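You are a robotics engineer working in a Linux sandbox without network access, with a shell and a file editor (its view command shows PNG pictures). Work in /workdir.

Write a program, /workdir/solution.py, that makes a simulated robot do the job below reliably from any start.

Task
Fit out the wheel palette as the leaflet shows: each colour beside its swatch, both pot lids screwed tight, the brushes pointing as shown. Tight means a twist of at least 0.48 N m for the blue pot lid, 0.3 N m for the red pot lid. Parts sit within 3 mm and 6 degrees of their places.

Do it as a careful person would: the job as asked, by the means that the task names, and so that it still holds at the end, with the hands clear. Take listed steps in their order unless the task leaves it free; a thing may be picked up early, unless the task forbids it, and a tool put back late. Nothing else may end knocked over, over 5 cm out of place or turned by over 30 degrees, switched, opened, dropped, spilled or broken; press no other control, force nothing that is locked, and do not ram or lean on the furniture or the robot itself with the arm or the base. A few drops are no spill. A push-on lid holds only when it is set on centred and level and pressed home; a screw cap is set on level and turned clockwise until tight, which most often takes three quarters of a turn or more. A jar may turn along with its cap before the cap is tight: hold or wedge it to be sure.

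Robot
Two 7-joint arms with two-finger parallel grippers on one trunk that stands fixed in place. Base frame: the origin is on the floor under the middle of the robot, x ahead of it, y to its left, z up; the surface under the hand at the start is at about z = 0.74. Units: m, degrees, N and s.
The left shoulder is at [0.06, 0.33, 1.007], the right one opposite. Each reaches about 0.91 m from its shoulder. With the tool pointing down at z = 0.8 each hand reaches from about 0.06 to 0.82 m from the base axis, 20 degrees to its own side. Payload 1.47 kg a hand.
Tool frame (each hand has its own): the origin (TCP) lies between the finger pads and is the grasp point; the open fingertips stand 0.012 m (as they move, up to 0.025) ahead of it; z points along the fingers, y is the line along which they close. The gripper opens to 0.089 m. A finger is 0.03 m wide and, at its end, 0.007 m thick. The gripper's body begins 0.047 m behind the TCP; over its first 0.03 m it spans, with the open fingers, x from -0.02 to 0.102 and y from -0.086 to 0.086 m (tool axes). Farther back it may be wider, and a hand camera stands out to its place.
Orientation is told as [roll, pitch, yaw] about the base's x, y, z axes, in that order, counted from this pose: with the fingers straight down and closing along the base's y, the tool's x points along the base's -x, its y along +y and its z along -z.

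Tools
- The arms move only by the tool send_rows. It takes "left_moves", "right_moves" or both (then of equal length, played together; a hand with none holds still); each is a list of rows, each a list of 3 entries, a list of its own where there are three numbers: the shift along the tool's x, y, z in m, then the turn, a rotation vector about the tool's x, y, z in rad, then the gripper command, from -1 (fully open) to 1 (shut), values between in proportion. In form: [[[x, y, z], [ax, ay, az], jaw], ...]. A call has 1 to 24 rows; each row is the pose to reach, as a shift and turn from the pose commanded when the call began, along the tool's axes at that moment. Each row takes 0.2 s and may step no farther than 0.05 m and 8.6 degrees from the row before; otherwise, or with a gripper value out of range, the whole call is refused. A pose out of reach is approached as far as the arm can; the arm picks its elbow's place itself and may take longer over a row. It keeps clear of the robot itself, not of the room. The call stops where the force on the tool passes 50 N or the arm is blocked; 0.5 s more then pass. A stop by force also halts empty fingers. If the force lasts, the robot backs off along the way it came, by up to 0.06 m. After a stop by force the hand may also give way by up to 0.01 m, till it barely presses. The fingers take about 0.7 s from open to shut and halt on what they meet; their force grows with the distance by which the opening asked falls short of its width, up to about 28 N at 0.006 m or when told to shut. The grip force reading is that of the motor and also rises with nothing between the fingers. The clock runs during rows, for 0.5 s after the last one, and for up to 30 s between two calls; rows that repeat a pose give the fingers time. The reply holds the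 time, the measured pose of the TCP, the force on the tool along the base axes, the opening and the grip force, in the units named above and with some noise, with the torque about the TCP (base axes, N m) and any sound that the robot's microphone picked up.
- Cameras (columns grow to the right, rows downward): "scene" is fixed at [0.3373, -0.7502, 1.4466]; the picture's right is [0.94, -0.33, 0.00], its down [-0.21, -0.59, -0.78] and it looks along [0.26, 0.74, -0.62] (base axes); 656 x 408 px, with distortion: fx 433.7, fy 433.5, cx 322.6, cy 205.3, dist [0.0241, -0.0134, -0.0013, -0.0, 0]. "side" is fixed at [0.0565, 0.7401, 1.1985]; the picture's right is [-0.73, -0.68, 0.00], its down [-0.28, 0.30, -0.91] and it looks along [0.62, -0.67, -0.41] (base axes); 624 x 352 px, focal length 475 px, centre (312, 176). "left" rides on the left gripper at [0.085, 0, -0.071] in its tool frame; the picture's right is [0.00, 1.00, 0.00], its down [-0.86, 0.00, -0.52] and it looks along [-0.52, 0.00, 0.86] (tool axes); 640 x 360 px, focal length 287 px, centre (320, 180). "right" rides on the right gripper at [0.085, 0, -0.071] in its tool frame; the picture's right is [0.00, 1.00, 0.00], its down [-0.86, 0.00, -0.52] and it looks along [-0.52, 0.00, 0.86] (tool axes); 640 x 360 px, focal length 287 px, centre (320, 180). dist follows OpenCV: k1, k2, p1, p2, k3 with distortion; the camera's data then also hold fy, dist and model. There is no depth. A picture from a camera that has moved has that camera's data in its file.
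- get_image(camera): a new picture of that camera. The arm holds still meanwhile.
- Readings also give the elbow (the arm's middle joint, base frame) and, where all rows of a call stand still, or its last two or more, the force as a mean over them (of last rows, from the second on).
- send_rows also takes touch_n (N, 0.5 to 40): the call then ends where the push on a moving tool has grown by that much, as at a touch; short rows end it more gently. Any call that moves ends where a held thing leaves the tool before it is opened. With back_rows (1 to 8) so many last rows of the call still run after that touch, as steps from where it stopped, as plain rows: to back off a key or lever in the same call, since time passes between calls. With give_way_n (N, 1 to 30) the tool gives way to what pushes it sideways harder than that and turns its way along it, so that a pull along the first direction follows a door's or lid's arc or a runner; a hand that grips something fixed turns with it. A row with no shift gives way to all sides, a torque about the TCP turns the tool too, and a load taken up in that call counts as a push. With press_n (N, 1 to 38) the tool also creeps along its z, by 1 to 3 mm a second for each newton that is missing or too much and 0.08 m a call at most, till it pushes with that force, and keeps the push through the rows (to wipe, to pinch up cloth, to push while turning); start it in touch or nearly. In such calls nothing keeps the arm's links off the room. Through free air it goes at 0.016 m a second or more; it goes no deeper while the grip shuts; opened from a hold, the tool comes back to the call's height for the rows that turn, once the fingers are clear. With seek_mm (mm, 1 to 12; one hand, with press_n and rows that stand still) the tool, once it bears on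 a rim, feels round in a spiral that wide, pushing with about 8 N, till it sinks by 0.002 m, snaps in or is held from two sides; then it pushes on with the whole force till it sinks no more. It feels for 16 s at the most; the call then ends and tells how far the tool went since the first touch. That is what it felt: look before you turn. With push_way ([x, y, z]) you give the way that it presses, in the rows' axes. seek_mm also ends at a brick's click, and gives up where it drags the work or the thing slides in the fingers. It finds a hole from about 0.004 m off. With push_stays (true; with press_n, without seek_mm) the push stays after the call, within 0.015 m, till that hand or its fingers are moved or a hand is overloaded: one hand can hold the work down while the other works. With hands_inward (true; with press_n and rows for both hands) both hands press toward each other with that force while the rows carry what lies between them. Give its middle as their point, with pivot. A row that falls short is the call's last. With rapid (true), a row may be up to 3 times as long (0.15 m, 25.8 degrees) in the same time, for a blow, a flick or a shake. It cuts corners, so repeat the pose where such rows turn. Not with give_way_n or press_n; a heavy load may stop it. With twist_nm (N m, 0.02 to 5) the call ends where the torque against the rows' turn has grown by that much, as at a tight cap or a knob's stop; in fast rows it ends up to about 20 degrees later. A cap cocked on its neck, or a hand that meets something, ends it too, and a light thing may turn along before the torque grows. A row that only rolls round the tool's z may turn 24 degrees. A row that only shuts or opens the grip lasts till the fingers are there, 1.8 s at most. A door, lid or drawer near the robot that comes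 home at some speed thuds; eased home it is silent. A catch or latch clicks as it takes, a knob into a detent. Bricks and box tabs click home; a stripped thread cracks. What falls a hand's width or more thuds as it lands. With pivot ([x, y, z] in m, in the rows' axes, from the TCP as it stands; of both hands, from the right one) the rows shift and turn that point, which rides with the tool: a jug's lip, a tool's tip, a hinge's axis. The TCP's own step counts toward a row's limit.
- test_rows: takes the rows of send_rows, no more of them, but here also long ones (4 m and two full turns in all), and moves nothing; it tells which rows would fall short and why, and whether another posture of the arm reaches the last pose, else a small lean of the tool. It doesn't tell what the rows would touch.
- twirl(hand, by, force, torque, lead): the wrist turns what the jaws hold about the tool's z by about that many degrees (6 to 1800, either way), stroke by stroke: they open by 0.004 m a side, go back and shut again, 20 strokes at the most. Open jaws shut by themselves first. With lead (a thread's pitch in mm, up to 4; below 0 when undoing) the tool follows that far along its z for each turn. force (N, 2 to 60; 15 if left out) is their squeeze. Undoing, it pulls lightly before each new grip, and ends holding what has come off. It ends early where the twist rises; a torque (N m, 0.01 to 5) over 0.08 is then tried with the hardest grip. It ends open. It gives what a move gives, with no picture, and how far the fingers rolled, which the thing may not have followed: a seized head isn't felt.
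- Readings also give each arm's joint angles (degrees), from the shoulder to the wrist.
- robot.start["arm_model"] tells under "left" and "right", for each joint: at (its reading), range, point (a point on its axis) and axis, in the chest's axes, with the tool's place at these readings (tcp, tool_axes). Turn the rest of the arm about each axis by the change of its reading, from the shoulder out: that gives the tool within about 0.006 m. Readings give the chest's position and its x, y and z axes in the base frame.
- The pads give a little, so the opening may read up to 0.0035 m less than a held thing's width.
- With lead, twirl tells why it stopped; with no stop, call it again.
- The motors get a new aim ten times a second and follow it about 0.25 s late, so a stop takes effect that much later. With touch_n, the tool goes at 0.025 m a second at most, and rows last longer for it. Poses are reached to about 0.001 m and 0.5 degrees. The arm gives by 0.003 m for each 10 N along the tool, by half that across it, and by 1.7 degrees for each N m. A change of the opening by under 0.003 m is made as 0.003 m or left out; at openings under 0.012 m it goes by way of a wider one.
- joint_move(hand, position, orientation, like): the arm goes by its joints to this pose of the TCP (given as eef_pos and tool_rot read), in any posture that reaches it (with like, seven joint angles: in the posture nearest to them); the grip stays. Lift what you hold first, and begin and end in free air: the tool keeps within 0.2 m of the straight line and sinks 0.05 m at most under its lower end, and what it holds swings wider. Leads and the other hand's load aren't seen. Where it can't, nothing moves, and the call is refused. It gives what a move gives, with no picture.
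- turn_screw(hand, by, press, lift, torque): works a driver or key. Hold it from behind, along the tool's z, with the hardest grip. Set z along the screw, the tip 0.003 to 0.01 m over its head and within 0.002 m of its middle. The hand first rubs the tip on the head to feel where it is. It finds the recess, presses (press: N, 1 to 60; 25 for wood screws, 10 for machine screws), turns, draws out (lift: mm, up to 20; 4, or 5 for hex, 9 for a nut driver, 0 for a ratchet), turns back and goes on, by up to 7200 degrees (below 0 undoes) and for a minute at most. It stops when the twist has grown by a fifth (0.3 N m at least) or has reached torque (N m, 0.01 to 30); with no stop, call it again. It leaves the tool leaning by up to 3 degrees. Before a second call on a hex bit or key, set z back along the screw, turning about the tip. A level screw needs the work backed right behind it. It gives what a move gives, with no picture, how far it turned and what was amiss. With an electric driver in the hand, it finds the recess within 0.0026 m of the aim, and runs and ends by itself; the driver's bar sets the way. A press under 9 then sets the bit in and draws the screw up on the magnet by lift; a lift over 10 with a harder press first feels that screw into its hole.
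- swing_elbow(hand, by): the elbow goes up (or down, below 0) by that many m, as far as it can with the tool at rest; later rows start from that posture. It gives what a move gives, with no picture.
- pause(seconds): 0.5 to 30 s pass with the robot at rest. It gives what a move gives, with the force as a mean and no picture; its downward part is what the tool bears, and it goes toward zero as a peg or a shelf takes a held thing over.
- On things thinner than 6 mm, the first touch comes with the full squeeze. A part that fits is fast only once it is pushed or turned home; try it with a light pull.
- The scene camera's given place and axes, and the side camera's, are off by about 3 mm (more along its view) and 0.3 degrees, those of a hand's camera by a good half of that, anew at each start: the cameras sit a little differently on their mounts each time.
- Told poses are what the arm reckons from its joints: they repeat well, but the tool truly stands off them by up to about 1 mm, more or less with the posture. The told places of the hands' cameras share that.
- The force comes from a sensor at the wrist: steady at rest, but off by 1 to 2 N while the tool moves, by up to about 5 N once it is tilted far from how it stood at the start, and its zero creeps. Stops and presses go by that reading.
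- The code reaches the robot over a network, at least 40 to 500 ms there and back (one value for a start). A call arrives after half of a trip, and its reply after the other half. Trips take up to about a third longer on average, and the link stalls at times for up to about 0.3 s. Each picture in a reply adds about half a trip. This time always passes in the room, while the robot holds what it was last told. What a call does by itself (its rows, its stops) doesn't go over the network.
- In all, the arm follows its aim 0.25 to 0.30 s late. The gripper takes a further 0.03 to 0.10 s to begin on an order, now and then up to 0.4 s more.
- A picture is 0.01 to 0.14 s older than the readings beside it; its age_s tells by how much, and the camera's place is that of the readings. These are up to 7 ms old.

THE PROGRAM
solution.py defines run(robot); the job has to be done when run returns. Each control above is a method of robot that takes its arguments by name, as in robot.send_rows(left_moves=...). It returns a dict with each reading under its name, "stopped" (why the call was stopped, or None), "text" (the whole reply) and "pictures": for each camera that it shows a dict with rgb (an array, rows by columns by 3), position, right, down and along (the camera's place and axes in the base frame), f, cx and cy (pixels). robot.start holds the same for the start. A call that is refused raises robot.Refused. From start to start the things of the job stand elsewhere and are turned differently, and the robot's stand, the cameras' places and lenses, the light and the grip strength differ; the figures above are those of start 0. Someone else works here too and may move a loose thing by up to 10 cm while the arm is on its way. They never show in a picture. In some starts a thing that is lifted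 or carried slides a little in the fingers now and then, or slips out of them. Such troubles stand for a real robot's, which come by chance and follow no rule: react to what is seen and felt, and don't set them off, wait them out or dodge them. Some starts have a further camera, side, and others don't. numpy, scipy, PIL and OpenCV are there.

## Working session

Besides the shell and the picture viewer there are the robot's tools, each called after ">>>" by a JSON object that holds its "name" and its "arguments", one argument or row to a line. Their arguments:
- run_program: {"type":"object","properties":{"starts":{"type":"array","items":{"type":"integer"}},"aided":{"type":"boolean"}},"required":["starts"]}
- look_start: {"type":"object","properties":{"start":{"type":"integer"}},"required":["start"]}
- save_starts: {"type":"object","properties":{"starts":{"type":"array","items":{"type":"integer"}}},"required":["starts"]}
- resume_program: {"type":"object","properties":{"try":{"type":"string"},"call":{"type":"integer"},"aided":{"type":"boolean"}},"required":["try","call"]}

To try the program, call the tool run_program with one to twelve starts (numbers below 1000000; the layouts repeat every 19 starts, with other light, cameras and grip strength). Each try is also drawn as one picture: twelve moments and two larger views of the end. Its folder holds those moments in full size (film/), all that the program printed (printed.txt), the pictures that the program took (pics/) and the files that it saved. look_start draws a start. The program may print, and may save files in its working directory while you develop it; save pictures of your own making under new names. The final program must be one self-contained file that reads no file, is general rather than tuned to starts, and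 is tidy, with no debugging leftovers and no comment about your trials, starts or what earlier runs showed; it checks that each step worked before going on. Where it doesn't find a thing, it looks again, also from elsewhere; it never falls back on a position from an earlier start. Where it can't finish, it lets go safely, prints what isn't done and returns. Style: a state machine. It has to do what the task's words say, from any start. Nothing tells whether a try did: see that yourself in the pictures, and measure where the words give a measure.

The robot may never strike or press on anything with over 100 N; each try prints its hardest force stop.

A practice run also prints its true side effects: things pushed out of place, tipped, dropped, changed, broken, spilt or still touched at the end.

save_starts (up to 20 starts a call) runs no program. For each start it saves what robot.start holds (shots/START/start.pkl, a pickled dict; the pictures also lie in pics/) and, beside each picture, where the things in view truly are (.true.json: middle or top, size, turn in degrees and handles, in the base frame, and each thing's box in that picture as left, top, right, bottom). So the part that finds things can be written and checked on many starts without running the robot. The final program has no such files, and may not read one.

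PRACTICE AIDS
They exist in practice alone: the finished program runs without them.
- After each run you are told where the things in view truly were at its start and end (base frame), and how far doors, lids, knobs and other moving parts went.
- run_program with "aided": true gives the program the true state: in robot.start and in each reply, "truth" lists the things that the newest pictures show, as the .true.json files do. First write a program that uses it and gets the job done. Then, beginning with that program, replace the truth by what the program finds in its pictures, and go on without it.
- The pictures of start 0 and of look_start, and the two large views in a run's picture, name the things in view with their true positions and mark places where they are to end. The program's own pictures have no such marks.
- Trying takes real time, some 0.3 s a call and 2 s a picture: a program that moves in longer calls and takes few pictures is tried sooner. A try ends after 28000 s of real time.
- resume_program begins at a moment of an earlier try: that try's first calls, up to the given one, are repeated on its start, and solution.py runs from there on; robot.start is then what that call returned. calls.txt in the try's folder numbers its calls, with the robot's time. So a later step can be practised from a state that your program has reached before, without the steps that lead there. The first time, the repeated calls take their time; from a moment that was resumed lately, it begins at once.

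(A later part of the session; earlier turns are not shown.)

```bash
cd /workdir && sed -n 295,362p src/c_vision.py; cat src/f_job.py
```

```text
    colours = [colour for view in views for colour in view.sample(view.image, view.project(points))[view.shows(points)]]
    return np.median(colours, axis=0) if len(colours) > 3 else None


def bristles_show(pose, views, relief):
    """How well the pictures show bristles at the tip of a brush with this pose, up to 1."""
    likes = [0.0]
    for view in views:
        points = apply(pose, view.outline(lambda eye: BRISTLES, pose, relief))
        if len(points):
            likes += list(likeness(view.sample(view.image, view.project(points)), BRISTLE_COLOUR))
    return min(1.0, np.mean(likes) / 0.35)


def best_views(views, point, count=4):
    """The pictures that show this point largest and from most nearly above."""
    showing = [view for view in views if view.shows(point + circle(0.012, count=4)).sum() > 2]
    return sorted(showing, key=lambda view: np.linalg.norm(view.eye - point) ** 2 / (view.eye - point)[2])[:count]


def tilt_of(shape, pose):
    """How far a part leans from the way in which it is fitted."""
    return abs(angle_between(pose[:3, 2], UP) - (90 if shape.lying else 0))


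def turn_on_spot(shape, pose, vector):
    """This pose, turned about the part's middle by a rotation vector in the base frame."""
    return about(apply(pose, shape.middle), turn(vector)) @ pose


def levelled(shape, pose):
    """This pose with its axis upright; a part that is known to be upside down stays so."""
    axis = pose[:3, 2]
    upright = -UP if shape.mouth and axis[2] < -0.7 else UP
    return turn_on_spot(shape, pose, unit(np.cross(axis, upright)) * angle_between(axis, upright))


def resting(shape, pose, floor):
    """This pose, moved up or down until its lowest point is at the floor's height."""
    return raised(pose, floor - apply(pose, shape.hull)[:, 2].min())


def round_seeds(part, mosaic, allowed):
    """Rough poses at which the mosaic has a round outline of the part's size about its colour."""
    shape, tones = part.shape, np.log(cv2.GaussianBlur(mosaic.image, (0, 0), 0.6) + 0.12)
    slopes = [cv2.Sobel(tones, -1, k, 1 - k, scale=0.125) for k in (0, 1)]
    roundness = 0.0
    for outward in circle(1.0, count=16):
        strength = np.sqrt(np.mean((slopes[0] * outward[0] + slopes[1] * outward[1]) ** 2, axis=2))
        edge = cv2.dilate(distinctness(strength).astype(np.float32), np.ones((3, 3), np.uint8))
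        roundness += mosaic.mean(edge, outward[None] * shape.radius) / 16
    score = roundness ** 3 * mosaic.mean(likeness(mosaic.image, part.colour), shape.skin)
    return [shift(*mosaic.points[cell] - shape.middle) for cell in mosaic.peaks(score, allowed, 6)]


def bar_seeds(part, mosaic, allowed):
    """Rough poses of a brush, from a bar of its handle's colour."""
    like, handle = likeness(mosaic.image, part.colour), np.outer(np.linspace(-0.064, 0.064, 33), UP)
    spins = [turn(UP * yaw) @ turn((-90, 0, 0)) for yaw in range(0, 180, 4)]

    def score(spin):
        beside = [mosaic.mean(like, apply(spin, handle + (across, 0, 0))) for across in (-0.012, 0.012)]
        return mosaic.mean(like, apply(spin, handle)) - np.maximum(*beside)

    scores = np.array([score(spin) for spin in spins])
    return [shift(*mosaic.points[cell]) @ spins[scores[(..., *cell)].argmax()] @ shift(z=-HANDLE_MIDDLE)
            for cell in mosaic.peaks(scores.max(axis=0), allowed, 2)]



# ---------------------------------------------------------------------------- the job

TOUCH, LIGHT_TOUCH = 5.0, 3.0   # N, at which a descent ends
MOST_ATTEMPTS = 15              # for each part
MOST_DESCENTS = 5               # in each attempt to seat it
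THREAD_FRICTION = 0.04          # N m of the twist that don't tighten a lid
TWIST_MARGIN = 0.11             # N m over the least twist that counts as tight
BEARING_TWIST = 0.1             # N m, from which a lid counts as bearing on its pot
LONGEST_TURN = 840.0            # a lid that is still loose after this hasn't caught its thread


class State(enum.Enum):
    FIND_PALETTE = "find_palette"
    SURVEY = "survey"
    CHOOSE = "choose"
    SEARCH = "search"
    EXAMINE = "examine"
    PLAN = "plan"
    MAKE_ROOM = "make_room"
    APPROACH = "approach"
    GRASP = "grasp"
    CARRY = "carry"
    ALIGN = "align"
    SEAT = "seat"
    SET_ASIDE = "set_aside"
    RELEASE = "release"
    CHECK = "check"
    REACH_LID = "reach_lid"
    TURN_LID = "turn_lid"
    INSPECT = "inspect"
    FINISH = "finish"
    DONE = "done"


class Job:
    """The state machine: each state is a method that gives the next state."""

    def __init__(self, robot):
        self.arms = Arm(robot, "left"), Arm(robot, "right")
        self.arm = self.arms[0]       # the arm at work; the other one is parked
        self.world = World()
        self.part = None              # the part in work
        self.transfer = self.stroke = None
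        self.held = None              # the part's pose in the tool's frame while it is held
        self.wobble = LOCKED          # how unsure its tilt in the fingers is
        self.views = []
        self.inspections = 0

    @property
    def arms_in_turn(self):
        return sorted(self.arms, key=lambda arm: arm is not self.arm)

    # Motions

    def travel(self, goal, opening=None):
        """Go up, and on to the goal or, if that is low, to a safe height over it."""
        arm = self.arm
        relief = self.world.relief()
        points = [gripper_points(width, 0.0) for width in (arm.width, opening or arm.width)]
        if self.held is not None:
            points.append(apply(self.held, self.part.shape.hull))

        def lift(poses):
            return lift_for(poses, np.vstack(points), relief, self.world.table)

        end = raised(goal, lift([goal]))
        if not np.allclose(arm.aim[:2], goal[:2], atol=0.003):
            if lift([arm.aim]) > 0.001 and not arm.move(raised(arm.aim, lift([arm.aim]))):
                return False
            arm.opening = opening or arm.opening
            extra = lift(arm.path(end, 0.012))
            if extra > 0.002 and not (arm.move(raised(arm.aim, extra)) and arm.move(raised(end, extra))):
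                return False
        arrived = arm.settle_at(end)
        if opening and opening != arm.opening:
            arm.set_opening(opening)
        return arrived

    def park(self):
        """Take the arm at work out of the way and into its plain posture; tells whether it got there."""
        arm = self.arm
        for _ in range(4):
            parked = self.travel(arm.compose((0.3, 0.6 * arm.sign, 1.0), 45))
            if parked and arm.wound < 25:
                break
            if parked:
                arm.unwind()
        return parked

    def use(self, arm):
        """Put this arm to work, unless the other one can't get out of its way."""
        if (arm is not self.arm or arm.wound > 70) and self.park():
            self.arm = arm
        return arm is self.arm

    def look_from(self, pose):
        self.travel(pose, FULL_OPENING if self.held is None else None)
        return self.arm.look()

    def look_around(self, point, rolls, height):
        point = np.append(point[:2], self.world.table + MAT_THICKNESS)
        return [self.look_from(self.arm.viewpoint(point, roll, self.world.table + height)) for roll in rolls]

    def sweep(self):
        """Pictures of the palette and of the table on both sides of it, by both hands."""
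        centre, views = self.world.palette[:3, 3], []
        for arm in self.arms_in_turn:
            if not self.use(arm):
                continue
            views += self.look_around(centre, (250, 140, 35), 0.155)
            for ahead, aside, roll in ((-0.18, 0.2, 50), (-0.15, 0.4, 50), (0.04, 0.38, 90), (0.04, 0.24, 90)):
                views += self.look_around(centre + (ahead, arm.sign * aside, 0.0), (roll,), 0.22)
        return views

    def feel_rim(self, point):
        """Press a little on the part; gives the level way from this point to where it bears."""
        arm = self.arm
        arm.follow([arm.aim] * 3)
        before = arm.load(point)
        arm.follow([raised(arm.aim, -0.0022)] * 4)
        force, torque = arm.load(point) - before
        note('   rim', np.round(force, 1), np.round(np.cross(force, torque) / dot(force, force) * 1e3))  # dbg
        return np.cross(force, torque) * (1, 1, 0) / max(dot(force, force), 4.0)

    # Tests

    def whole_table(self):
        centre = self.world.mat[:2, 3]
        return centre - (0.36, 0.52), centre + (0.24, 0.52)

    def holds(self):
        return abs(self.arm.width - self.part.shape.grip_width) < 0.004

    def height_over(self, pose):
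        return self.arm.pose[2, 3] - pose[2, 3]

    def palette_gone(self, views):
        wheel = apply(self.world.palette, HUB + circle(0.05, count=12))
        showing = [view for view in views if view.shows(wheel).mean() > 0.7]
        return bool(showing) and not track_palette(self.world, showing)

    def fell_short(self, arm, grasp):
        """The arm didn't get to the part; it starts afresh and, where that hasn't helped, tries another grasp."""
        if self.part.attempts > 2:
            arm.misses.append(grasp)
        self.park()
        return State.CHOOSE

    def lost(self):
        """The part is no longer in the fingers; it is looked for under the hand."""
        note('LOST', self.part.name)  # dbg
        self.part.pose, self.held = self.arm.pose @ self.held, None
        self.part.tumbled = True
        self.arm.set_opening(self.part.shape.grip_width + PLACE_PLAY)
        return State.SEARCH

    # States

    def find_palette(self):
        """Look down on the table from one place after another until the palette shows."""
        world, views = self.world, []
        for arm in self.arms[::-1] if self.held is None else (self.arm,):
            if not self.use(arm):
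                continue
            for x, y, roll in ((0.46, 0.08, 35), (0.52, -0.05, 80), (0.5, 0.25, 60), (0.38, 0.05, 80)):
                views.append(self.look_from(arm.compose((x, arm.sign * y, world.table + 0.23), roll)))
                pose = find_palette(views, world.table + MAT_THICKNESS + PLATE_THICKNESS)
                if pose is not None:
                    world.move_palette(pose)
                    self.views = views
                    return State.SURVEY if world.mat is None else State.CHOOSE if self.held is None else State.CARRY
        return State.FINISH

    def survey(self):
        """Set the cameras right on the palette, then find the mat and all parts."""
        world, views = self.world, self.views + self.sweep()
        world.palette = calibrate(world.palette, views, world.relief())
        world.mat = find_mat(views, world.table + MAT_THICKNESS, world.relief())
        note('calibrated', np.round(world.palette[:3, 3], 4), round(bearing(world.palette[:3, 0]), 2))  # dbg
        update_parts(world, views, *self.whole_table(), on_plate=False)
        return State.CHOOSE

    def choose(self):
        """Take up the next part of the earliest step, from the far side of the palette to the near."""
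        waiting = [part for part in self.world.parts
                   if not part.done and part.attempts < MOST_ATTEMPTS and (part.pot is None or part.pot.done)]
        waiting = [part for part in waiting if part.makes_way not in waiting] or waiting
        if not waiting:
            return State.INSPECT
        self.part = part = min(waiting, key=lambda part: (part.step, part.attempts // 6, -self.world.goal(part)[0, 3]))
        part.attempts += 1
        if part.pose is None:
            return State.SEARCH
        if part.tumbled and part.shape.mouth and tilt_of(part.shape, part.pose) < 4:
            return State.EXAMINE
        return State.REACH_LID if part.seated else State.PLAN

    def search(self):
        """Look again around the part's last pose, and failing that over the whole table."""
        world, part = self.world, self.part
        if part.pose is not None:
            centre, axis = part.middle, part.pose[:3, 2]
            views = self.look_around(centre, (40, 130, 220), 0.18)
            part.doubt()
            if self.palette_gone(views):
                return State.FIND_PALETTE
            update_parts(world, views, centre[:2] - 0.17, centre[:2] + 0.17, on_plate=True)
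            if part.pose is not None and part.shape.mouth and dot(axis, part.pose[:3, 2]) < -0.8:
                part.pose = part.shape.reversed(part.pose)     # the outline doesn't tell its faces apart
        if part.pose is None:
            views = self.sweep()
            if self.palette_gone(views):
                return State.FIND_PALETTE
            update_parts(world, views, *self.whole_table(), on_plate=True)
        if part.pose is None:
            part.attempts += MOST_ATTEMPTS // 3
        return State.CHOOSE

    def examine(self):
        """See from three sides which face is up. After each finding of the wrong one, the next must be clearer."""
        world, part, contrasts = self.world, self.part, []
        self.use(min(self.arms, key=lambda arm: np.linalg.norm(arm.shoulder - part.middle)))
        for roll in (40, 130, 220):
            view = self.look_from(self.arm.viewpoint(part.middle, roll, part.middle[2] + 0.06, lead=0.01))
            pose = sight(world, part, part.pose, [view])
            if pose is not None and 25 < angle_between(view.eye - part.middle, UP) < 58:
                contrasts.append(recess_contrast(part, pose, view))
        note('   recess', np.round(contrasts, 2), round(part.recess_limit, 2))  # dbg
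        check_truth(self, 'examined')  # dbg
        if not contrasts and part.attempts % 3:
            return State.SEARCH
        if contrasts and part.shape.mouth * (np.mean(contrasts) - part.recess_limit) < 0:
            part.pose, part.recess_limit = part.shape.reversed(part.pose), (part.recess_limit + np.mean(contrasts)) / 2
        else:
            part.tumbled = False
        return State.PLAN

    def plan(self):
        self.transfer = plan_part(self.arms_in_turn, self.world, self.part, self.world.relief(self.part))
        return State.APPROACH if self.transfer else State.SEARCH if self.part.attempts < 4 else State.MAKE_ROOM

    def make_room(self):
        """No grasp fits: set the neighbour that is in the way aside, until this part is done."""
        room = plan_room(self.arms_in_turn, self.world, self.part)
        if room is None:
            return State.SEARCH
        neighbour, self.transfer = room
        neighbour.makes_way, self.part = self.part, neighbour
        return State.APPROACH

    def approach(self):
        """Hover over the part, see that it is still there and aim the grasp anew."""
        world, part, transfer = self.world, self.part, self.transfer
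        if not (self.use(transfer.arm) and self.travel(transfer.pick, part.shape.grip_width + PICK_PLAY)):
            return self.fell_short(transfer.arm, transfer.pick)
        view, relief = self.arm.look(), world.relief(part)
        pose = sight(world, part, part.pose, [view], 0.33 if part.attempts < 4 else 0.2)
        if pose is None:
            return State.SEARCH
        views = [view] + part.views[:3]
        refined, score = match_part(part, pose, views, relief)
        alike = angle_between(refined[:3, 2], pose[:3, 2]) < 40
        part.pose, part.views = refined if alike and score > 0.4 else pose, views
        check_truth(self, 'sighted')  # dbg
        self.transfer = plan_transfer([self.arm], part.shape, part.pose, [transfer.goal], relief)
        if self.transfer is None:
            return State.CHOOSE
        self.transfer.final = transfer.final
        note('   plan', self.arm.side, int(transfer.final), round(self.transfer.cost, 1), [round(angle_between(p[:3, 2], -UP)) for p in (self.transfer.pick, self.transfer.place)])  # dbg
        return State.GRASP

    def grasp(self):
        arm, part, pick = self.arm, self.part, self.transfer.pick
        if not self.travel(pick, part.shape.grip_width + PICK_PLAY):
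            return State.CHOOSE
        arm.move(pick, 0.02, touch_n=TOUCH)
        arm.misses.append(pick)
        if self.height_over(pick) > 0.002:
            return State.SEARCH
        arm.set_opening(0.0)
        if not self.holds():
            arm.set_opening(part.shape.grip_width + PICK_PLAY)
            return State.SEARCH
        arm.misses.clear()
        lag = (arm.pose - pick)[:3, 3]
        self.held = np.linalg.inv(shift(*lag - pick[:3, 1] * dot(lag, pick[:3, 1])) @ pick) @ part.pose
        self.wobble = 3.0 if tilt_of(part.shape, part.pose) > 3 else LOCKED
        part.tumbled |= tilt_of(part.shape, part.pose) > 50
        self.world.put(part, None)
        return State.CARRY

    def carry(self):
        arrived = self.travel(self.transfer.place)
        if not arrived and self.holds():
            arrived = self.park() and self.holds() and self.travel(self.transfer.place)
        if not self.holds():
            return self.lost()
        return State.ALIGN if arrived else State.SET_ASIDE

    def align(self):
        """See in one picture how the part lies in the fingers and where its seat is."""
        world, part, arm, transfer = self.world, self.part, self.arm, self.transfer
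        view = arm.look()
        pose = fit_held(part.shape, view.tool @ self.held, view, self.wobble)
        self.held = np.linalg.inv(view.tool) @ pose
        check_truth(self, 'held', pose)  # dbg
        if transfer.final:
            for solid in part.shape.solids:
                view.mask(apply(pose, solid))
            if not track_palette(world, [view], part.place[:3, 3] * (1, 1, 0), 0.06):
                part.attempts += 1
                return State.FIND_PALETTE if part.attempts < MOST_ATTEMPTS else State.SET_ASIDE
            transfer.goal = world.goal(part)
        place = place_for(arm, part.shape, self.held, transfer.goal, world.relief())
        if place is None:
            return State.SET_ASIDE
        transfer.place = place
        near = np.hypot(*(place - arm.aim)[:2, 3]) < 0.015 and np.linalg.norm(difference(arm.aim, place)[1]) < 8
        part.attempts += not near
        return State.SEAT if near or part.attempts > MOST_ATTEMPTS else State.CARRY

    def seat(self):
        """Lower the part until it bears; while that is on the rim, lift it and try the likeliest other offset."""
        arm, part, transfer = self.arm, self.part, self.transfer
        depth, play = (part.depth, 0.5 * part.depth) if transfer.final else (0.0, 0.008)
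        foot, axes = transfer.goal[:3, 3] + depth * UP, self.world.palette[:3, :3]
        seating, drift = Seating(part.shape), np.zeros(3)
        self.travel(transfer.place)
        for _ in range(MOST_DESCENTS):
            aim = seating.likeliest() - drift
            place = shift(*axes[:, :2] @ aim[:2]) @ about(foot, turn(UP * aim[2])) @ transfer.place
            if arm.settle_at(raised(place, depth + 0.002), touch_n=TOUCH):
                arm.move(raised(place, -0.012), 0.0008, touch_n=LIGHT_TOUCH)
            gap, moved = self.height_over(place), arm.pose @ np.linalg.inv(transfer.place)
            offset = np.append((apply(moved, transfer.goal[:3, 3]) - foot) @ axes[:, :2], rotation_of(moved)[2])
            note('   gap', round(gap * 1e3, 1), np.round(offset * (1e3, 1e3, 1), 1))  # dbg
            if not self.holds():
                return self.lost()
            if gap < play:
                return State.RELEASE
            if gap > depth + 0.003:
                break
            play, drift = max(play, gap - 0.6 * depth), 0.6 * drift + 0.4 * (offset - aim) * (1, 1, 0)
            seating.touched(offset, np.zeros(3) if part.shape.lying else self.feel_rim(foot) @ axes)
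            arm.move(raised(arm.aim, 0.004))
        if depth < gap < depth + 0.003:     # it hangs lower in the fingers than was thought
            self.held = np.linalg.inv(transfer.place) @ raised(transfer.place @ self.held, depth - gap)
        part.attempts, self.wobble = part.attempts + 1, 3.0
        return State.SET_ASIDE if part.attempts % 3 == 0 or part.attempts > MOST_ATTEMPTS else State.CARRY

    def set_aside(self):
        """Aim for a free spot, from which the part can be taken anew."""
        world, part, arm = self.world, self.part, self.arm
        relief, now = world.relief(), arm.aim @ self.held
        spots = free_spots(world, part, relief, (now[:3, 3],))
        part.attempts += not self.transfer.final
        for spot in spots[part.attempts % 2:] if part.attempts < MOST_ATTEMPTS + 3 else ():
            place = place_for(arm, part.shape, self.held, spot, relief)
            if place is not None:
                self.transfer = Transfer(arm, None, place, spot, 0.0, False)
                return State.CARRY
        spot = spots[0] if spots else now
        spot = resting(part.shape, shift(*(spot - now)[:2, 3]) @ now, relief.height(spot[:3, 3]))
        self.travel(spot @ np.linalg.inv(self.held))
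        arm.move(raised(spot @ np.linalg.inv(self.held), -0.005), 0.004, touch_n=TOUCH)
        self.transfer = Transfer(arm, None, arm.aim, spot, 0.0, False)
        return State.RELEASE

    def release(self):
        part, goal = self.part, self.transfer.goal
        self.arm.set_opening(part.shape.grip_width + PLACE_PLAY)
        self.held = None
        part.tumbled &= not self.transfer.final
        self.world.put(part, goal)
        if self.transfer.final:
            return State.CHECK
        return State.CHOOSE if abs(goal[2, 2]) > 0.99 else State.SEARCH     # it may have tipped or rolled

    def check(self):
        """See from above that the part sits in its place."""
        world, part = self.world, self.part
        view = self.look_from(self.arm.aim)
        track_palette(world, [view], part.place[:3, 3] * (1, 1, 0), 0.06)
        pose = sight(world, part, world.goal(part), [view])
        if pose is None:
            return State.SEARCH
        world.put(part, pose, [view])
        check_truth(self, 'placed')  # dbg
        return State.CHOOSE

    def reach_lid(self):
        """Bring the open fingers round a lid that lies on its pot."""
        lid = self.part
        self.stroke = plan_stroke(self.arms_in_turn, lid, self.world.relief(lid))
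        if self.stroke is None:
            return State.SEARCH
        start = self.stroke.pose(lid.pose, 0.0)
        if not (self.use(self.stroke.arm) and self.travel(start, LID.grip_width + PICK_PLAY)):
            return self.fell_short(self.stroke.arm, start)
        self.arm.move(start, 0.02, touch_n=TOUCH)
        return State.TURN_LID if self.height_over(start) < 0.002 else State.SEARCH

    def turn_lid(self):
        """One clockwise stroke: steadily while the lid runs freely, then in steps up to the twist asked for."""
        arm, lid, stroke = self.arm, self.part, self.stroke
        before, axis, angle, bears, stalls = lid.turned, lid.pose[:3, 3], 0.0, False, 0

        def turn_to(*angles, **options):
            sunk = [lid.sunk(before + each) - lid.sunk(before) for each in angles]
            return arm.follow([raised(stroke.pose(lid.pose, a), -down) for a, down in zip(angles, sunk)], **options)

        turn_to(0.0, 0.0, 0.0)
        zero = arm.load(axis)
        arm.set_opening(0.0)
        if not self.holds():
            arm.set_opening(LID.grip_width + PICK_PLAY)
            return State.SEARCH
        while angle < stroke.span - 2 + 12 * bears and lid.twist < lid.torque + TWIST_MARGIN and stalls < 4:
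            if bears:
                turn_to(*[angle + 2.0] * 4)
                twist = (arm.load(axis) - zero)[1, 2] - THREAD_FRICTION
                bears, stalls = twist > BEARING_TWIST / 2, stalls + 1 if twist < lid.twist + 0.02 else 0
                lid.twist = max(lid.twist, twist)
                note('   twist', round(before + angle), round(twist, 2))  # dbg
            else:
                bears = not turn_to(*np.arange(angle + 2, stroke.span + 1, 3.0), twist_nm=BEARING_TWIST)
            angle = -rotation_of(arm.aim @ np.linalg.inv(stroke.pose(lid.pose, 0.0)))[2]
        cocked = bears and before + angle < 120
        if cocked:
            turn_to(*np.linspace(angle, 0.0, int(angle / 4) + 2))
        arm.set_opening(LID.grip_width + PICK_PLAY)
        lid.turned = before + angle
        note('   stroke', round(lid.turned), round(lid.twist, 2))  # dbg
        if cocked or (lid.turned > LONGEST_TURN and lid.twist < BEARING_TWIST):
            lid.seated, lid.turned, lid.twist = False, 0.0, 0.0
            return State.CHOOSE
        lid.pose = raised(lid.pose, lid.sunk(before) - lid.sunk(lid.turned))
        if lid.twist >= lid.torque + TWIST_MARGIN or stalls >= 4:
            return State.CHECK
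        arm.follow([stroke.pose(lid.pose, each) for each in np.linspace(angle, 0.0, int(angle / 7.5) + 2)[1:]])
        return State.TURN_LID

    def inspect(self):
        """Look the whole palette over once more; what has left its place is taken up again."""
        world = self.world
        self.inspections += 1
        views = self.look_around(world.palette[:3, 3], (40, 130, 220), 0.2)
        if self.palette_gone(views):
            return State.FIND_PALETTE if self.inspections < 3 else State.FINISH
        update_parts(world, views, world.palette[:2, 3] - 0.22, world.palette[:2, 3] + 0.22, on_plate=True)
        if self.inspections >= 3 or all(part.done for part in world.parts):
            return State.FINISH
        for part in world.parts:
            part.attempts = min(part.attempts, MOST_ATTEMPTS - 5)
        return State.CHOOSE

    def finish(self):
        if self.held is not None:
            self.part.attempts = max(self.part.attempts, MOST_ATTEMPTS)
            return State.SET_ASIDE
        self.park()
        missing = [part.name for part in self.world.parts if not part.done]
        print("Not done: " + ", ".join(missing) if missing else "The palette is fitted out.")
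        return State.DONE


def run(robot):
    job, state = Job(robot), State.FIND_PALETTE
    prepare(job)  # dbg
    while state is not State.DONE:
        note(state.name, job.part.name if job.part else '')  # dbg
        state = getattr(job, state.value)()
```

```bash
cd /workdir && cat src/d_arm.py src/e_plan.py
```

```text
# ---------------------------------------------------------------------------- arms

FULL_OPENING = 0.0888
UPPER_ARM, FOREARM, FOREARM_KINK = 0.2977, 0.3512, 12.75
WRIST_OFFSET, HAND_LENGTH = 0.076, 0.247
SHOULDER = (0.06, 0.33, 1.007)
WORK_REACH = 0.632
ROWS_PER_CALL = 20


def fingertip(opening):
    """How far the fingertips stand ahead of the TCP at this opening."""
    return np.sqrt(0.055 ** 2 - (opening / 2 - 0.0089) ** 2) - 0.03


def spaced(poses, stride):
    """Evenly spaced poses along these, from one step after the first on, within the limits of a row."""
    steps = np.array([difference(start, end) for start, end in zip(poses, poses[1:])])
    marks = np.cumsum([0, *np.max(np.linalg.norm(steps, axis=2) / (stride, 7.8), axis=1) + 1e-9])
    between = np.interp(np.linspace(0, marks[-1], int(marks[-1]) + 2)[1:-1], marks, np.arange(len(poses)))
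    return [poses[k] @ shift(*share * steps[k, 0]) @ turn(share * steps[k, 1])
            for k, share in zip(between.astype(int), between % 1)] + poses[-1:]


class Arm:
    """One arm with its gripper and camera. `aim` follows the pose that the robot was told."""

    def __init__(self, robot, side):
        self.robot, self.side = robot, side
        self.sign = 1 if side == "left" else -1
        self.shoulder = np.multiply(SHOULDER, (1, self.sign, 1))
        self.reply = robot.start
        self.aim = self.pose
        self.opening = FULL_OPENING
        self.lens = Lens()
        self.misses = []          # tool poses at which a grasp has just failed

    def reading(self, name):
        return np.array(self.reply[f"{self.side}_{name}"], float)

    @property
    def pose(self):
        rotation = Rotation.from_euler("xyz", self.reading("tool_rot"), degrees=True)
        return shift(*self.reading("eef_pos")) @ turn(rotation.as_rotvec(degrees=True)) @ TOOL_DOWN

    @property
    def width(self):
        return float(self.reading("width"))

    def load(self, point):
        """The force on the tool and its torque about this point."""
        force = self.reading("ft_force")
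        return np.array([force, self.reading("moment") + np.cross(self.reading("eef_pos") - point, force)])

    def _wrist(self, position, axis):
        """The arm's stretch, the wrist's bend and the two tool directions that roll counts from."""
        line = position - HAND_LENGTH * axis - self.shoulder
        wrist = line - WRIST_OFFSET * unit(line - dot(line, axis)[..., None] * axis)
        stretch = np.linalg.norm(wrist, axis=-1)
        cosine = (stretch ** 2 + FOREARM ** 2 - UPPER_ARM ** 2) / (2 * stretch * FOREARM)
        dip = np.arccos(np.clip(cosine, -1, 1)) - np.arcsin(wrist[..., 2] / stretch)
        dip = (dip + np.radians(FOREARM_KINK))[..., None]
        outward = unit(line * (1, 1, 0))
        forearm = outward * np.cos(dip) - UP * np.sin(dip)
        ahead = unit(forearm - dot(forearm, axis)[..., None] * axis)
        bend = angle_between(forearm, axis) * np.sign(dot(ahead, outward))
        return stretch, bend, ahead, self.sign * np.cross(ahead, axis)

    def posture(self, poses):
        """Stretch, wrist bend and roll; the last joint stops near rolls of 0 and 360."""
        stretch, bend, ahead, aside = self._wrist(poses[..., :3, 3], poses[..., :3, 2])
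        facing = -poses[..., :3, 0]
        return stretch, bend, np.degrees(np.arctan2(dot(facing, aside), dot(facing, ahead))) % 360

    def compose(self, position, roll, axis=-UP):
        """The tool pose with this TCP, roll and finger direction."""
        position = np.asarray(position, float)
        _, _, ahead, aside = self._wrist(position, axis)
        across = -np.cos(np.radians(roll)) * ahead - np.sin(np.radians(roll)) * aside
        pose = shift(*position)
        pose[:3, :3] = np.column_stack([across, np.cross(axis, across), axis])
        return pose

    def strain(self, poses):
        """How awkward these poses are for the arm; infinite where it can't take them."""
        stretch, bend, roll = self.posture(poses)
        spare = np.minimum(roll, 360 - roll) * np.sin(np.radians(bend))
        cost = (np.maximum(stretch - 0.605, 0) / 0.02) ** 2
        cost = cost + (np.maximum(30 - spare, 0) / 15) ** 2 + (np.maximum(30 - bend, 0) / 12) ** 2
        return np.where((stretch < WORK_REACH) & (bend > 14) & (spare > 11), cost, np.inf)

    def mistrust(self, poses):
        """A cost for grasps that resemble those that have just failed."""
        cost = np.zeros(len(poses))
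        for miss in self.misses:
            apart = np.sum(((poses - miss)[:, :3, 2:] / (0.3, 0.01)) ** 2, axis=(1, 2))
            cost += 6 * np.exp(-apart - 5 * (1 - (poses[:, :3, 1] @ miss[:3, 1]) ** 2))
        return cost

    def path(self, goal, stride=0.045):
        """Rows along the straight line to the goal.

        The roll goes the way that the wrist allows, and a leaning tool is
        righted wherever the wrist would otherwise stretch out straight.
        """
        start = self.aim
        felt = self.reading("joint angles")[6] + 180
        (_, first_bend, first), (_, last_bend, last) = self.posture(start), self.posture(goal)
        first = felt + (first - felt + 180) % 360 - 180
        if abs((last - first + 180) % 360 - 180) < 10:
            last = first + (last - first + 180) % 360 - 180
        poses, righting = [start], np.linspace(0, 1, 41)[:, None]
        for k in np.linspace(0, 1, 17)[1:-1]:
            axis, position = ((1 - k) * start + k * goal)[:3, 2:].T
            axes = unit((1 - righting) * axis - righting * UP)
            bent = self._wrist(position, axes)[1] > min(28, first_bend - 1, last_bend - 1)
            poses.append(self.compose(position, (1 - k) * first + k * last, axes[bent.argmax()]))
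        return spaced(poses + [goal], stride)

    def follow(self, poses, **options):
        """Play these poses as rows. Tells whether the last one was reached without a stop."""
        jaw = float(np.clip(1 - 2 * self.opening / FULL_OPENING, -1, 1))
        for first in range(0, len(poses), ROWS_PER_CALL):
            batch = poses[first:first + ROWS_PER_CALL]
            steps = [difference(self.aim, pose) for pose in batch]
            rows = [[move.tolist(), np.radians(spin).tolist(), jaw] for move, spin in steps]
            try:
                self.reply = self.robot.send_rows(**{f"{self.side}_moves": rows}, **options)
            except self.robot.Refused:
                note('REFUSED')  # dbg
                self.aim = self.pose
                return False
            trace(self, batch, options)  # dbg
            miss, twist = np.linalg.norm(difference(batch[-1], self.pose), axis=1)
            if "on the row" in (self.reply["stopped"] or ""):
                line = unit((batch[-1] - self.aim)[:3, 3])
                self.aim = shift(*line * dot((self.pose - self.aim)[:3, 3], line)) @ self.aim
                return False
            if self.reply["stopped"] or miss > 0.005 or twist > 3:
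                self.aim = self.pose
                return False
            self.aim = batch[-1]
        return True

    def move(self, goal, stride=0.045, **options):
        return self.follow(self.path(goal, stride), **options)

    def settle_at(self, goal, **options):
        """Move through free air and come to rest; the reading then corrects the drift of `aim`."""
        for _ in range(3):
            self.follow(self.path(goal) + [goal, goal], **options)
            if self.reply["stopped"]:
                return False
            move, spin = difference(goal, self.pose)
            if np.linalg.norm(move) < 0.002 and np.linalg.norm(spin) < 1.5:
                self.aim = goal @ shift(*0.4 * move) @ turn(0.4 * spin)
                return True
            self.aim = self.pose
        return False

    @property
    def wound(self):
        """How far the first and the third joint have turned against each other."""
        return abs(self.reading("joint angles")[2])

    def unwind(self):
        """Take the plain posture for the present pose, in free air."""
        like = self.reading("joint angles") * (1, 0, 0, 1, 0, 1, 1)
        like[0] = -self.sign * bearing(self.aim[:3, 3] - self.shoulder)
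        try:
            self.reply = self.robot.joint_move(hand=self.side, position=self.reading("eef_pos").tolist(),
                                               orientation=self.reading("tool_rot").tolist(), like=like.tolist())
        except self.robot.Refused:
            note('REFUSED unwind')  # dbg
            return
        trace(self, [self.aim], 'unwind')  # dbg
        self.aim = self.pose

    def set_opening(self, opening):
        self.opening = min(opening, FULL_OPENING)
        self.follow([self.aim])

    def look(self):
        reply = self.robot.get_image(camera=self.side)
        picture = reply["pictures"][self.side]
        record(self, picture, reply)  # dbg
        return View(picture, self.lens, self.pose, self.width)

    def viewpoint(self, point, roll, height, lead=0.06):
        """A pose from which the camera looks down on the point, or the nearest in reach; less lead slants the view."""
        position = np.array([point[0], point[1], height])
        position += (lead - 0.3 * (height - point[2])) * -self.compose(position, roll)[:3, 0]
        while self.posture(self.compose(position, roll))[0] > WORK_REACH - 0.01:
            position -= 0.005 * unit((position - self.shoulder) * (1, 1, 0))
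        return self.compose(position, roll)


# ---------------------------------------------------------------------------- planning

PICK_PLAY, PLACE_PLAY = 0.010, 0.005    # how much wider than a part the fingers open
TRAVEL_HEIGHT = 0.063                   # over the table; clear of any loose part
STEEPEST = 56                           # how far the tool may lean from upright


def gripper_points(width, play):
    """Points on the underside of the gripper as it opens from this width by the play."""
    ends = [(width / 2, 0.0), ((width + play) / 2 + 0.002, 0.0)]
    flank = [((width + play) / 2 + out, back)
             for out, back in ((0.007, 0.0), (0.0085, 0.017), (0.01, 0.035), (0.02, 0.046), (0.033, 0.057))]
    fingers = [(x, side * y, fingertip(width) - back)
               for x in np.linspace(-0.015, 0.015, 5) for side in (-1, 1) for y, back in ends + flank]
    half = (width + play) / 2 + 0.042
    body = grid(np.linspace(-0.02, 0.102, 7), np.linspace(-half, half, 7), [-0.047])
    neck = grid([-0.05], (-0.04, 0.0, 0.04), (-0.08, -0.11, -0.14))
    return np.vstack([fingers, body, neck, circle(0.07, -0.24, 6)])


def carried(poses, points):
    return points @ poses[:, :3, :3].transpose(0, 2, 1) + poses[:, None, :3, 3]


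def headroom(poses, points, relief, margin):
    """For each tool pose, the least height of the tool's points over the relief."""
    world = carried(poses, points)
    return np.min(world[..., 2] - relief.height(world, margin), axis=1)


def lift_for(poses, points, relief, table):
    """How far these tool poses must be raised for the tool's points to pass over everything."""
    world = carried(np.array(poses), points)
    floor = np.maximum(relief.height(world, 0.008) + 0.012, table + TRAVEL_HEIGHT)
    return max(0.0, float(np.max(floor - world[..., 2])))


@cache
def grasps_of(shape):
    """Tool poses on a part in its own frame, and their costs."""
    tips = []
    for rank, grip in enumerate(shape.grips):
        for lean in np.arange(-30, 31, 5) if shape.lying else np.arange(-90, 91, 5):
            cost = 1.2 * rank + (lean / 15) ** 2
            if shape.lying:
                tips += [(shift(z=along) @ turn((0, lean + way, 0)) @ TOOL_DOWN @ shift(z=grip), cost + 5 * k ** 0.5)
                         for k, along in enumerate(HANDLE_GRIPS) for way in (90, -90)]
            else:   # a leaning finger holds the part near its lower corner, and reaches past its axis
                corner, past = 0.007 * np.clip(lean / 20, -1, 1), 0.005 * abs(lean / 90) ** 3
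                leaning = shift(z=grip) @ turn((0, lean, 0)) @ TOOL_DOWN
                tips += [(turn(UP * spin) @ leaning @ shift(aside, 0.0, past), cost)
                         for spin in (range(0, 90, 5) if shape.foot else (0,))
                         for aside in (corner, 0.2 * corner)[:1 + (35 <= abs(lean) <= 55)]]
    if not (shape.foot or shape.lying):
        tips += [(shape.reversed(np.eye(4)) @ tip, cost + 1) for tip, cost in tips]
    poses, costs = map(np.array, zip(*tips))
    return poses @ shift(z=-fingertip(shape.grip_width)), costs


@cache
def spins_of(shape):
    """The turns about a part's axis that leave it looking the same."""
    return np.array([turn(UP * spin) for spin in range(0, 360, 90 if shape.foot else 5)])


def pose_costs(arm, shape, poses, relief, picking):
    """What it costs the arm to pick or place a part with these tool poses; infinite if it can't."""
    tilt = angle_between(poses[..., :3, 2], -UP)
    costs = np.where(tilt < STEEPEST, (tilt / 25) ** 2 + (poses[..., 2, 1] / 0.2) ** 2, np.inf)
    left = costs < 30
    costs[~left] = np.inf
    costs[left] += np.maximum(arm.strain(poses[left]), arm.strain(raised(poses[left], 0.045)))
    costs[left] += abs(arm.posture(poses[left])[2] - 80) / 400 + picking * arm.mistrust(poses[left])
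    points = gripper_points(shape.grip_width, PICK_PLAY if picking else PLACE_PLAY)
    for margin, room, fine in ((0.001, 0.0008, np.inf), (0.002, 0.001, 3.0), (0.004 + 0.002 * picking, 0.0018, 1.5)):
        left = np.isfinite(costs)
        if left.any():
            costs[left] += np.where(headroom(poses[left], points, relief, margin) < room, fine, 0.0)
    return costs


def cheapest_spins(arm, shape, pose, grasps, relief, picking):
    """For each grasp, the cheapest tool pose on a part that has this pose, and its cost."""
    poses = pose @ spins_of(shape)[None] @ grasps[:, None]
    costs = pose_costs(arm, shape, poses, relief, picking)
    best = np.arange(len(grasps)), costs.argmin(axis=1)
    return poses[best], costs[best]


@dataclass
class Transfer:
    """One arm's way of taking a part and putting it down."""
    arm: Arm
    pick: np.ndarray
    place: np.ndarray
    goal: np.ndarray          # the part's pose afterwards
    cost: float
    final: bool = True        # the goal is the part's place on the palette


def plan_transfer(arms, shape, start, goals, relief):
    """The cheapest way of taking a part from one pose to one of the goals, or None."""
    grasps, grasp_costs = grasps_of(shape)
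    best = None
    for arm in arms:
        picks, pick_costs = cheapest_spins(arm, shape, start, grasps, relief, True)
        usable = np.isfinite(pick_costs)
        for goal in goals if usable.any() else ():
            places, place_costs = cheapest_spins(arm, shape, goal, grasps[usable], relief, False)
            costs = (grasp_costs + pick_costs)[usable] + place_costs
            k = costs.argmin()
            if costs[k] < (best.cost if best else np.inf):
                best = Transfer(arm, picks[usable][k], places[k], goal, costs[k])
    return best


def place_for(arm, shape, held, goal, relief):
    """The tool pose that brings a held part to the goal with little turning, or None."""
    poses = goal @ spins_of(shape) @ np.linalg.inv(held)
    turning = np.array([np.linalg.norm(difference(arm.aim, pose)[1]) for pose in poses])
    costs = pose_costs(arm, shape, poses, relief, False) + np.minimum(turning / 5, 2 + turning / 200)
    return poses[costs.argmin()] if np.isfinite(costs.min()) else None


def free_spots(world, part, relief, near):
    """Poses on clear, level ground where the part may wait, the nearest to these points first."""
    shape = part.shape
    points = apply(world.mat, grid(np.arange(-0.27, 0.12, 0.02), np.arange(-0.36, 0.37, 0.02), [0.0]))
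    points[:, 2] = relief.height(points)
    detour = sum(np.linalg.norm(points - point, axis=1) for point in near) + 0.3 * abs(points[:, 0] - 0.5)
    spots = []
    for point in points[np.argsort(detour)]:
        for yaw in (0, 90, 180, 270) if shape.lying else (0,):
            pose = shift(*point) @ turn(UP * yaw) @ turn((-90 * shape.lying, 0, 0))
            heights = apply(pose, np.vstack([shape.hull, np.outer(np.linspace(shape.z[0], shape.z[-1], 12), UP)]))
            level = np.ptp(relief.height(heights + circle(0.008, count=4)[:, None])) < 0.001
            if level and point[2] < world.table + 0.01 and relief.height(heights, 0.025).max() < world.table + 0.01:
                if all(np.linalg.norm(point - spot[:3, 3]) > 0.05 or yaw for spot in spots):
                    spots.append(resting(shape, pose, point[2] + 0.004 * shape.lying))    # room for the fingertips
        if len(spots) >= 16:
            break
    return spots


def plan_righting(arms, shape, start, spots, relief):
    """A transfer that lets a fallen part tip upright on a free spot, or else lays it on its side there."""
    for tilt in (0.6 * np.degrees(np.arctan2(shape.radius, shape.middle[2])), 90):
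        goals = [resting(shape, turn_on_spot(shape, spot, lean), spot[2, 3])
                 for spot in spots[:5] for lean in tilt * heading(np.arange(0, 360, 45))]
        transfer = plan_transfer(arms, shape, start, goals, relief)
        if transfer:
            return replace(transfer, final=False)
    return None


def plan_part(arms, world, part, relief):
    """The next transfer of a part: to its place, or to a free spot if that is much easier or it must be examined."""
    shape, goal = part.shape, world.goal(part)
    fallen = tilt_of(shape, part.pose) > 50
    best = None if fallen or (part.tumbled and shape.mouth) else plan_transfer(arms, shape, part.pose, [goal], relief)
    lowest = best.cost if best else np.inf
    spots = free_spots(world, part, relief, (part.middle, goal[:3, 3])) if lowest > 9 else []
    for spot in [] if fallen else spots:
        first = plan_transfer(arms, shape, part.pose, [spot], relief)
        second = first and plan_transfer(arms, shape, spot, [goal], relief)
        if second and first.cost / 2 + second.cost + 4 < lowest:
            best, lowest = replace(first, final=False), first.cost / 2 + second.cost + 4
            if lowest < 9:
                break
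    return best if best or shape.lying else plan_righting(arms, shape, part.pose, spots, relief)


def plan_room(arms, world, part):
    """A neighbour that keeps the fingers from this part, and its transfer to a free spot; or None."""
    def distance(other):
        return np.linalg.norm(apply(part.pose, part.shape.skin) - other.middle, axis=1).min()

    others = [other for other in world.parts if other is not part and other.pose is not None
              and not (other.seated and other.shape in (POT, LID)) and distance(other) < 0.06]
    for other in sorted(others, key=distance):
        if plan_part(arms, world, part, world.relief(part, other)):
            relief = world.relief(other)
            spots = free_spots(world, other, relief, (other.middle,))
            transfer = plan_transfer(arms, other.shape, other.pose, spots[:5], relief)
            if transfer:
                return other, replace(transfer, final=False)
    return None


class Seating:
    """How far a seat may lie from where it was seen; each touch on its rim rules some offsets out.

    An offset is a shift along the palette's x and y, and a turn.
    """
    CLEARANCE = 0.0005

    def __init__(self, shape):
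        if shape.lying:     # the points at which the part may bear, and the ways in which they then overlap
            self.points, self.ways = grid([0.0], np.repeat(CLIP_PLACES, 2), [0.0]), heading(np.arange(4) * 180)
        elif shape.foot:
            self.points = np.repeat(rectangle(shape.foot[0], shape.foot[0]), 2, axis=0)
            self.ways = heading(np.arange(1, 9) // 2 * 90)
        else:
            self.points, self.ways = circle(shape.radius, count=16), circle(-1 if shape.hollow else 1, count=16)
        steps, spins = np.linspace(-0.003, 0.003, 31), np.linspace(-2, 2, 9) if shape.foot else [0.0]
        self.offsets, self.layout = grid(steps, steps, spins), (len(steps), len(steps), len(spins))
        self.odds = (1 + np.sum((self.offsets / (0.0016, 0.0016, 1.2)) ** 2, axis=1)) ** -3

    def likeliest(self):
        return self.offsets[gaussian_filter(self.odds.reshape(self.layout), (2, 2, 1), mode="constant").argmax()]

    def touched(self, offset, lever):
        """At this offset the part bore on the rim, about where the lever points."""
        motions = np.column_stack([self.ways[:, :2], np.radians(np.cross(self.points, self.ways)[:, 2])])
        bears = expit(((offset - self.offsets) @ motions.T - self.CLEARANCE) / 0.00015)
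        nearness = np.exp(-0.5 * dot(self.points - lever, self.points - lever) / 0.012 ** 2)
        self.odds *= np.max(bears * (nearness / nearness.max() + 0.1), axis=1)


@dataclass
class Stroke:
    """One arm's way of turning a lid clockwise."""
    arm: Arm
    start: np.ndarray         # the tool's pose in the lid's frame
    span: float

    def pose(self, lid_pose, angle):
        return lid_pose @ turn(-UP * angle) @ self.start


def plan_stroke(arms, lid, relief):
    """The best stroke on a lid, or None."""
    grasps, grasp_costs = grasps_of(lid.shape)
    starts = spins_of(lid.shape)[None, ::-1] @ grasps[:, None]
    best, lowest = None, np.inf
    for arm in arms:
        costs = pose_costs(arm, lid.shape, lid.pose @ starts, relief, True) + grasp_costs[:, None]
        costs[abs(arm.posture(lid.pose @ starts)[2] - 180) > 150] = np.inf
        for steps in (24, 18, 12, 8):
            worst = np.max([np.roll(costs, -k, axis=1) for k in range(steps + 1)], axis=0) + 48 / steps
            if worst.min() < lowest:
                best, lowest = Stroke(arm, starts.reshape(-1, 4, 4)[worst.argmin()], 5 * steps), worst.min()
    return best
```

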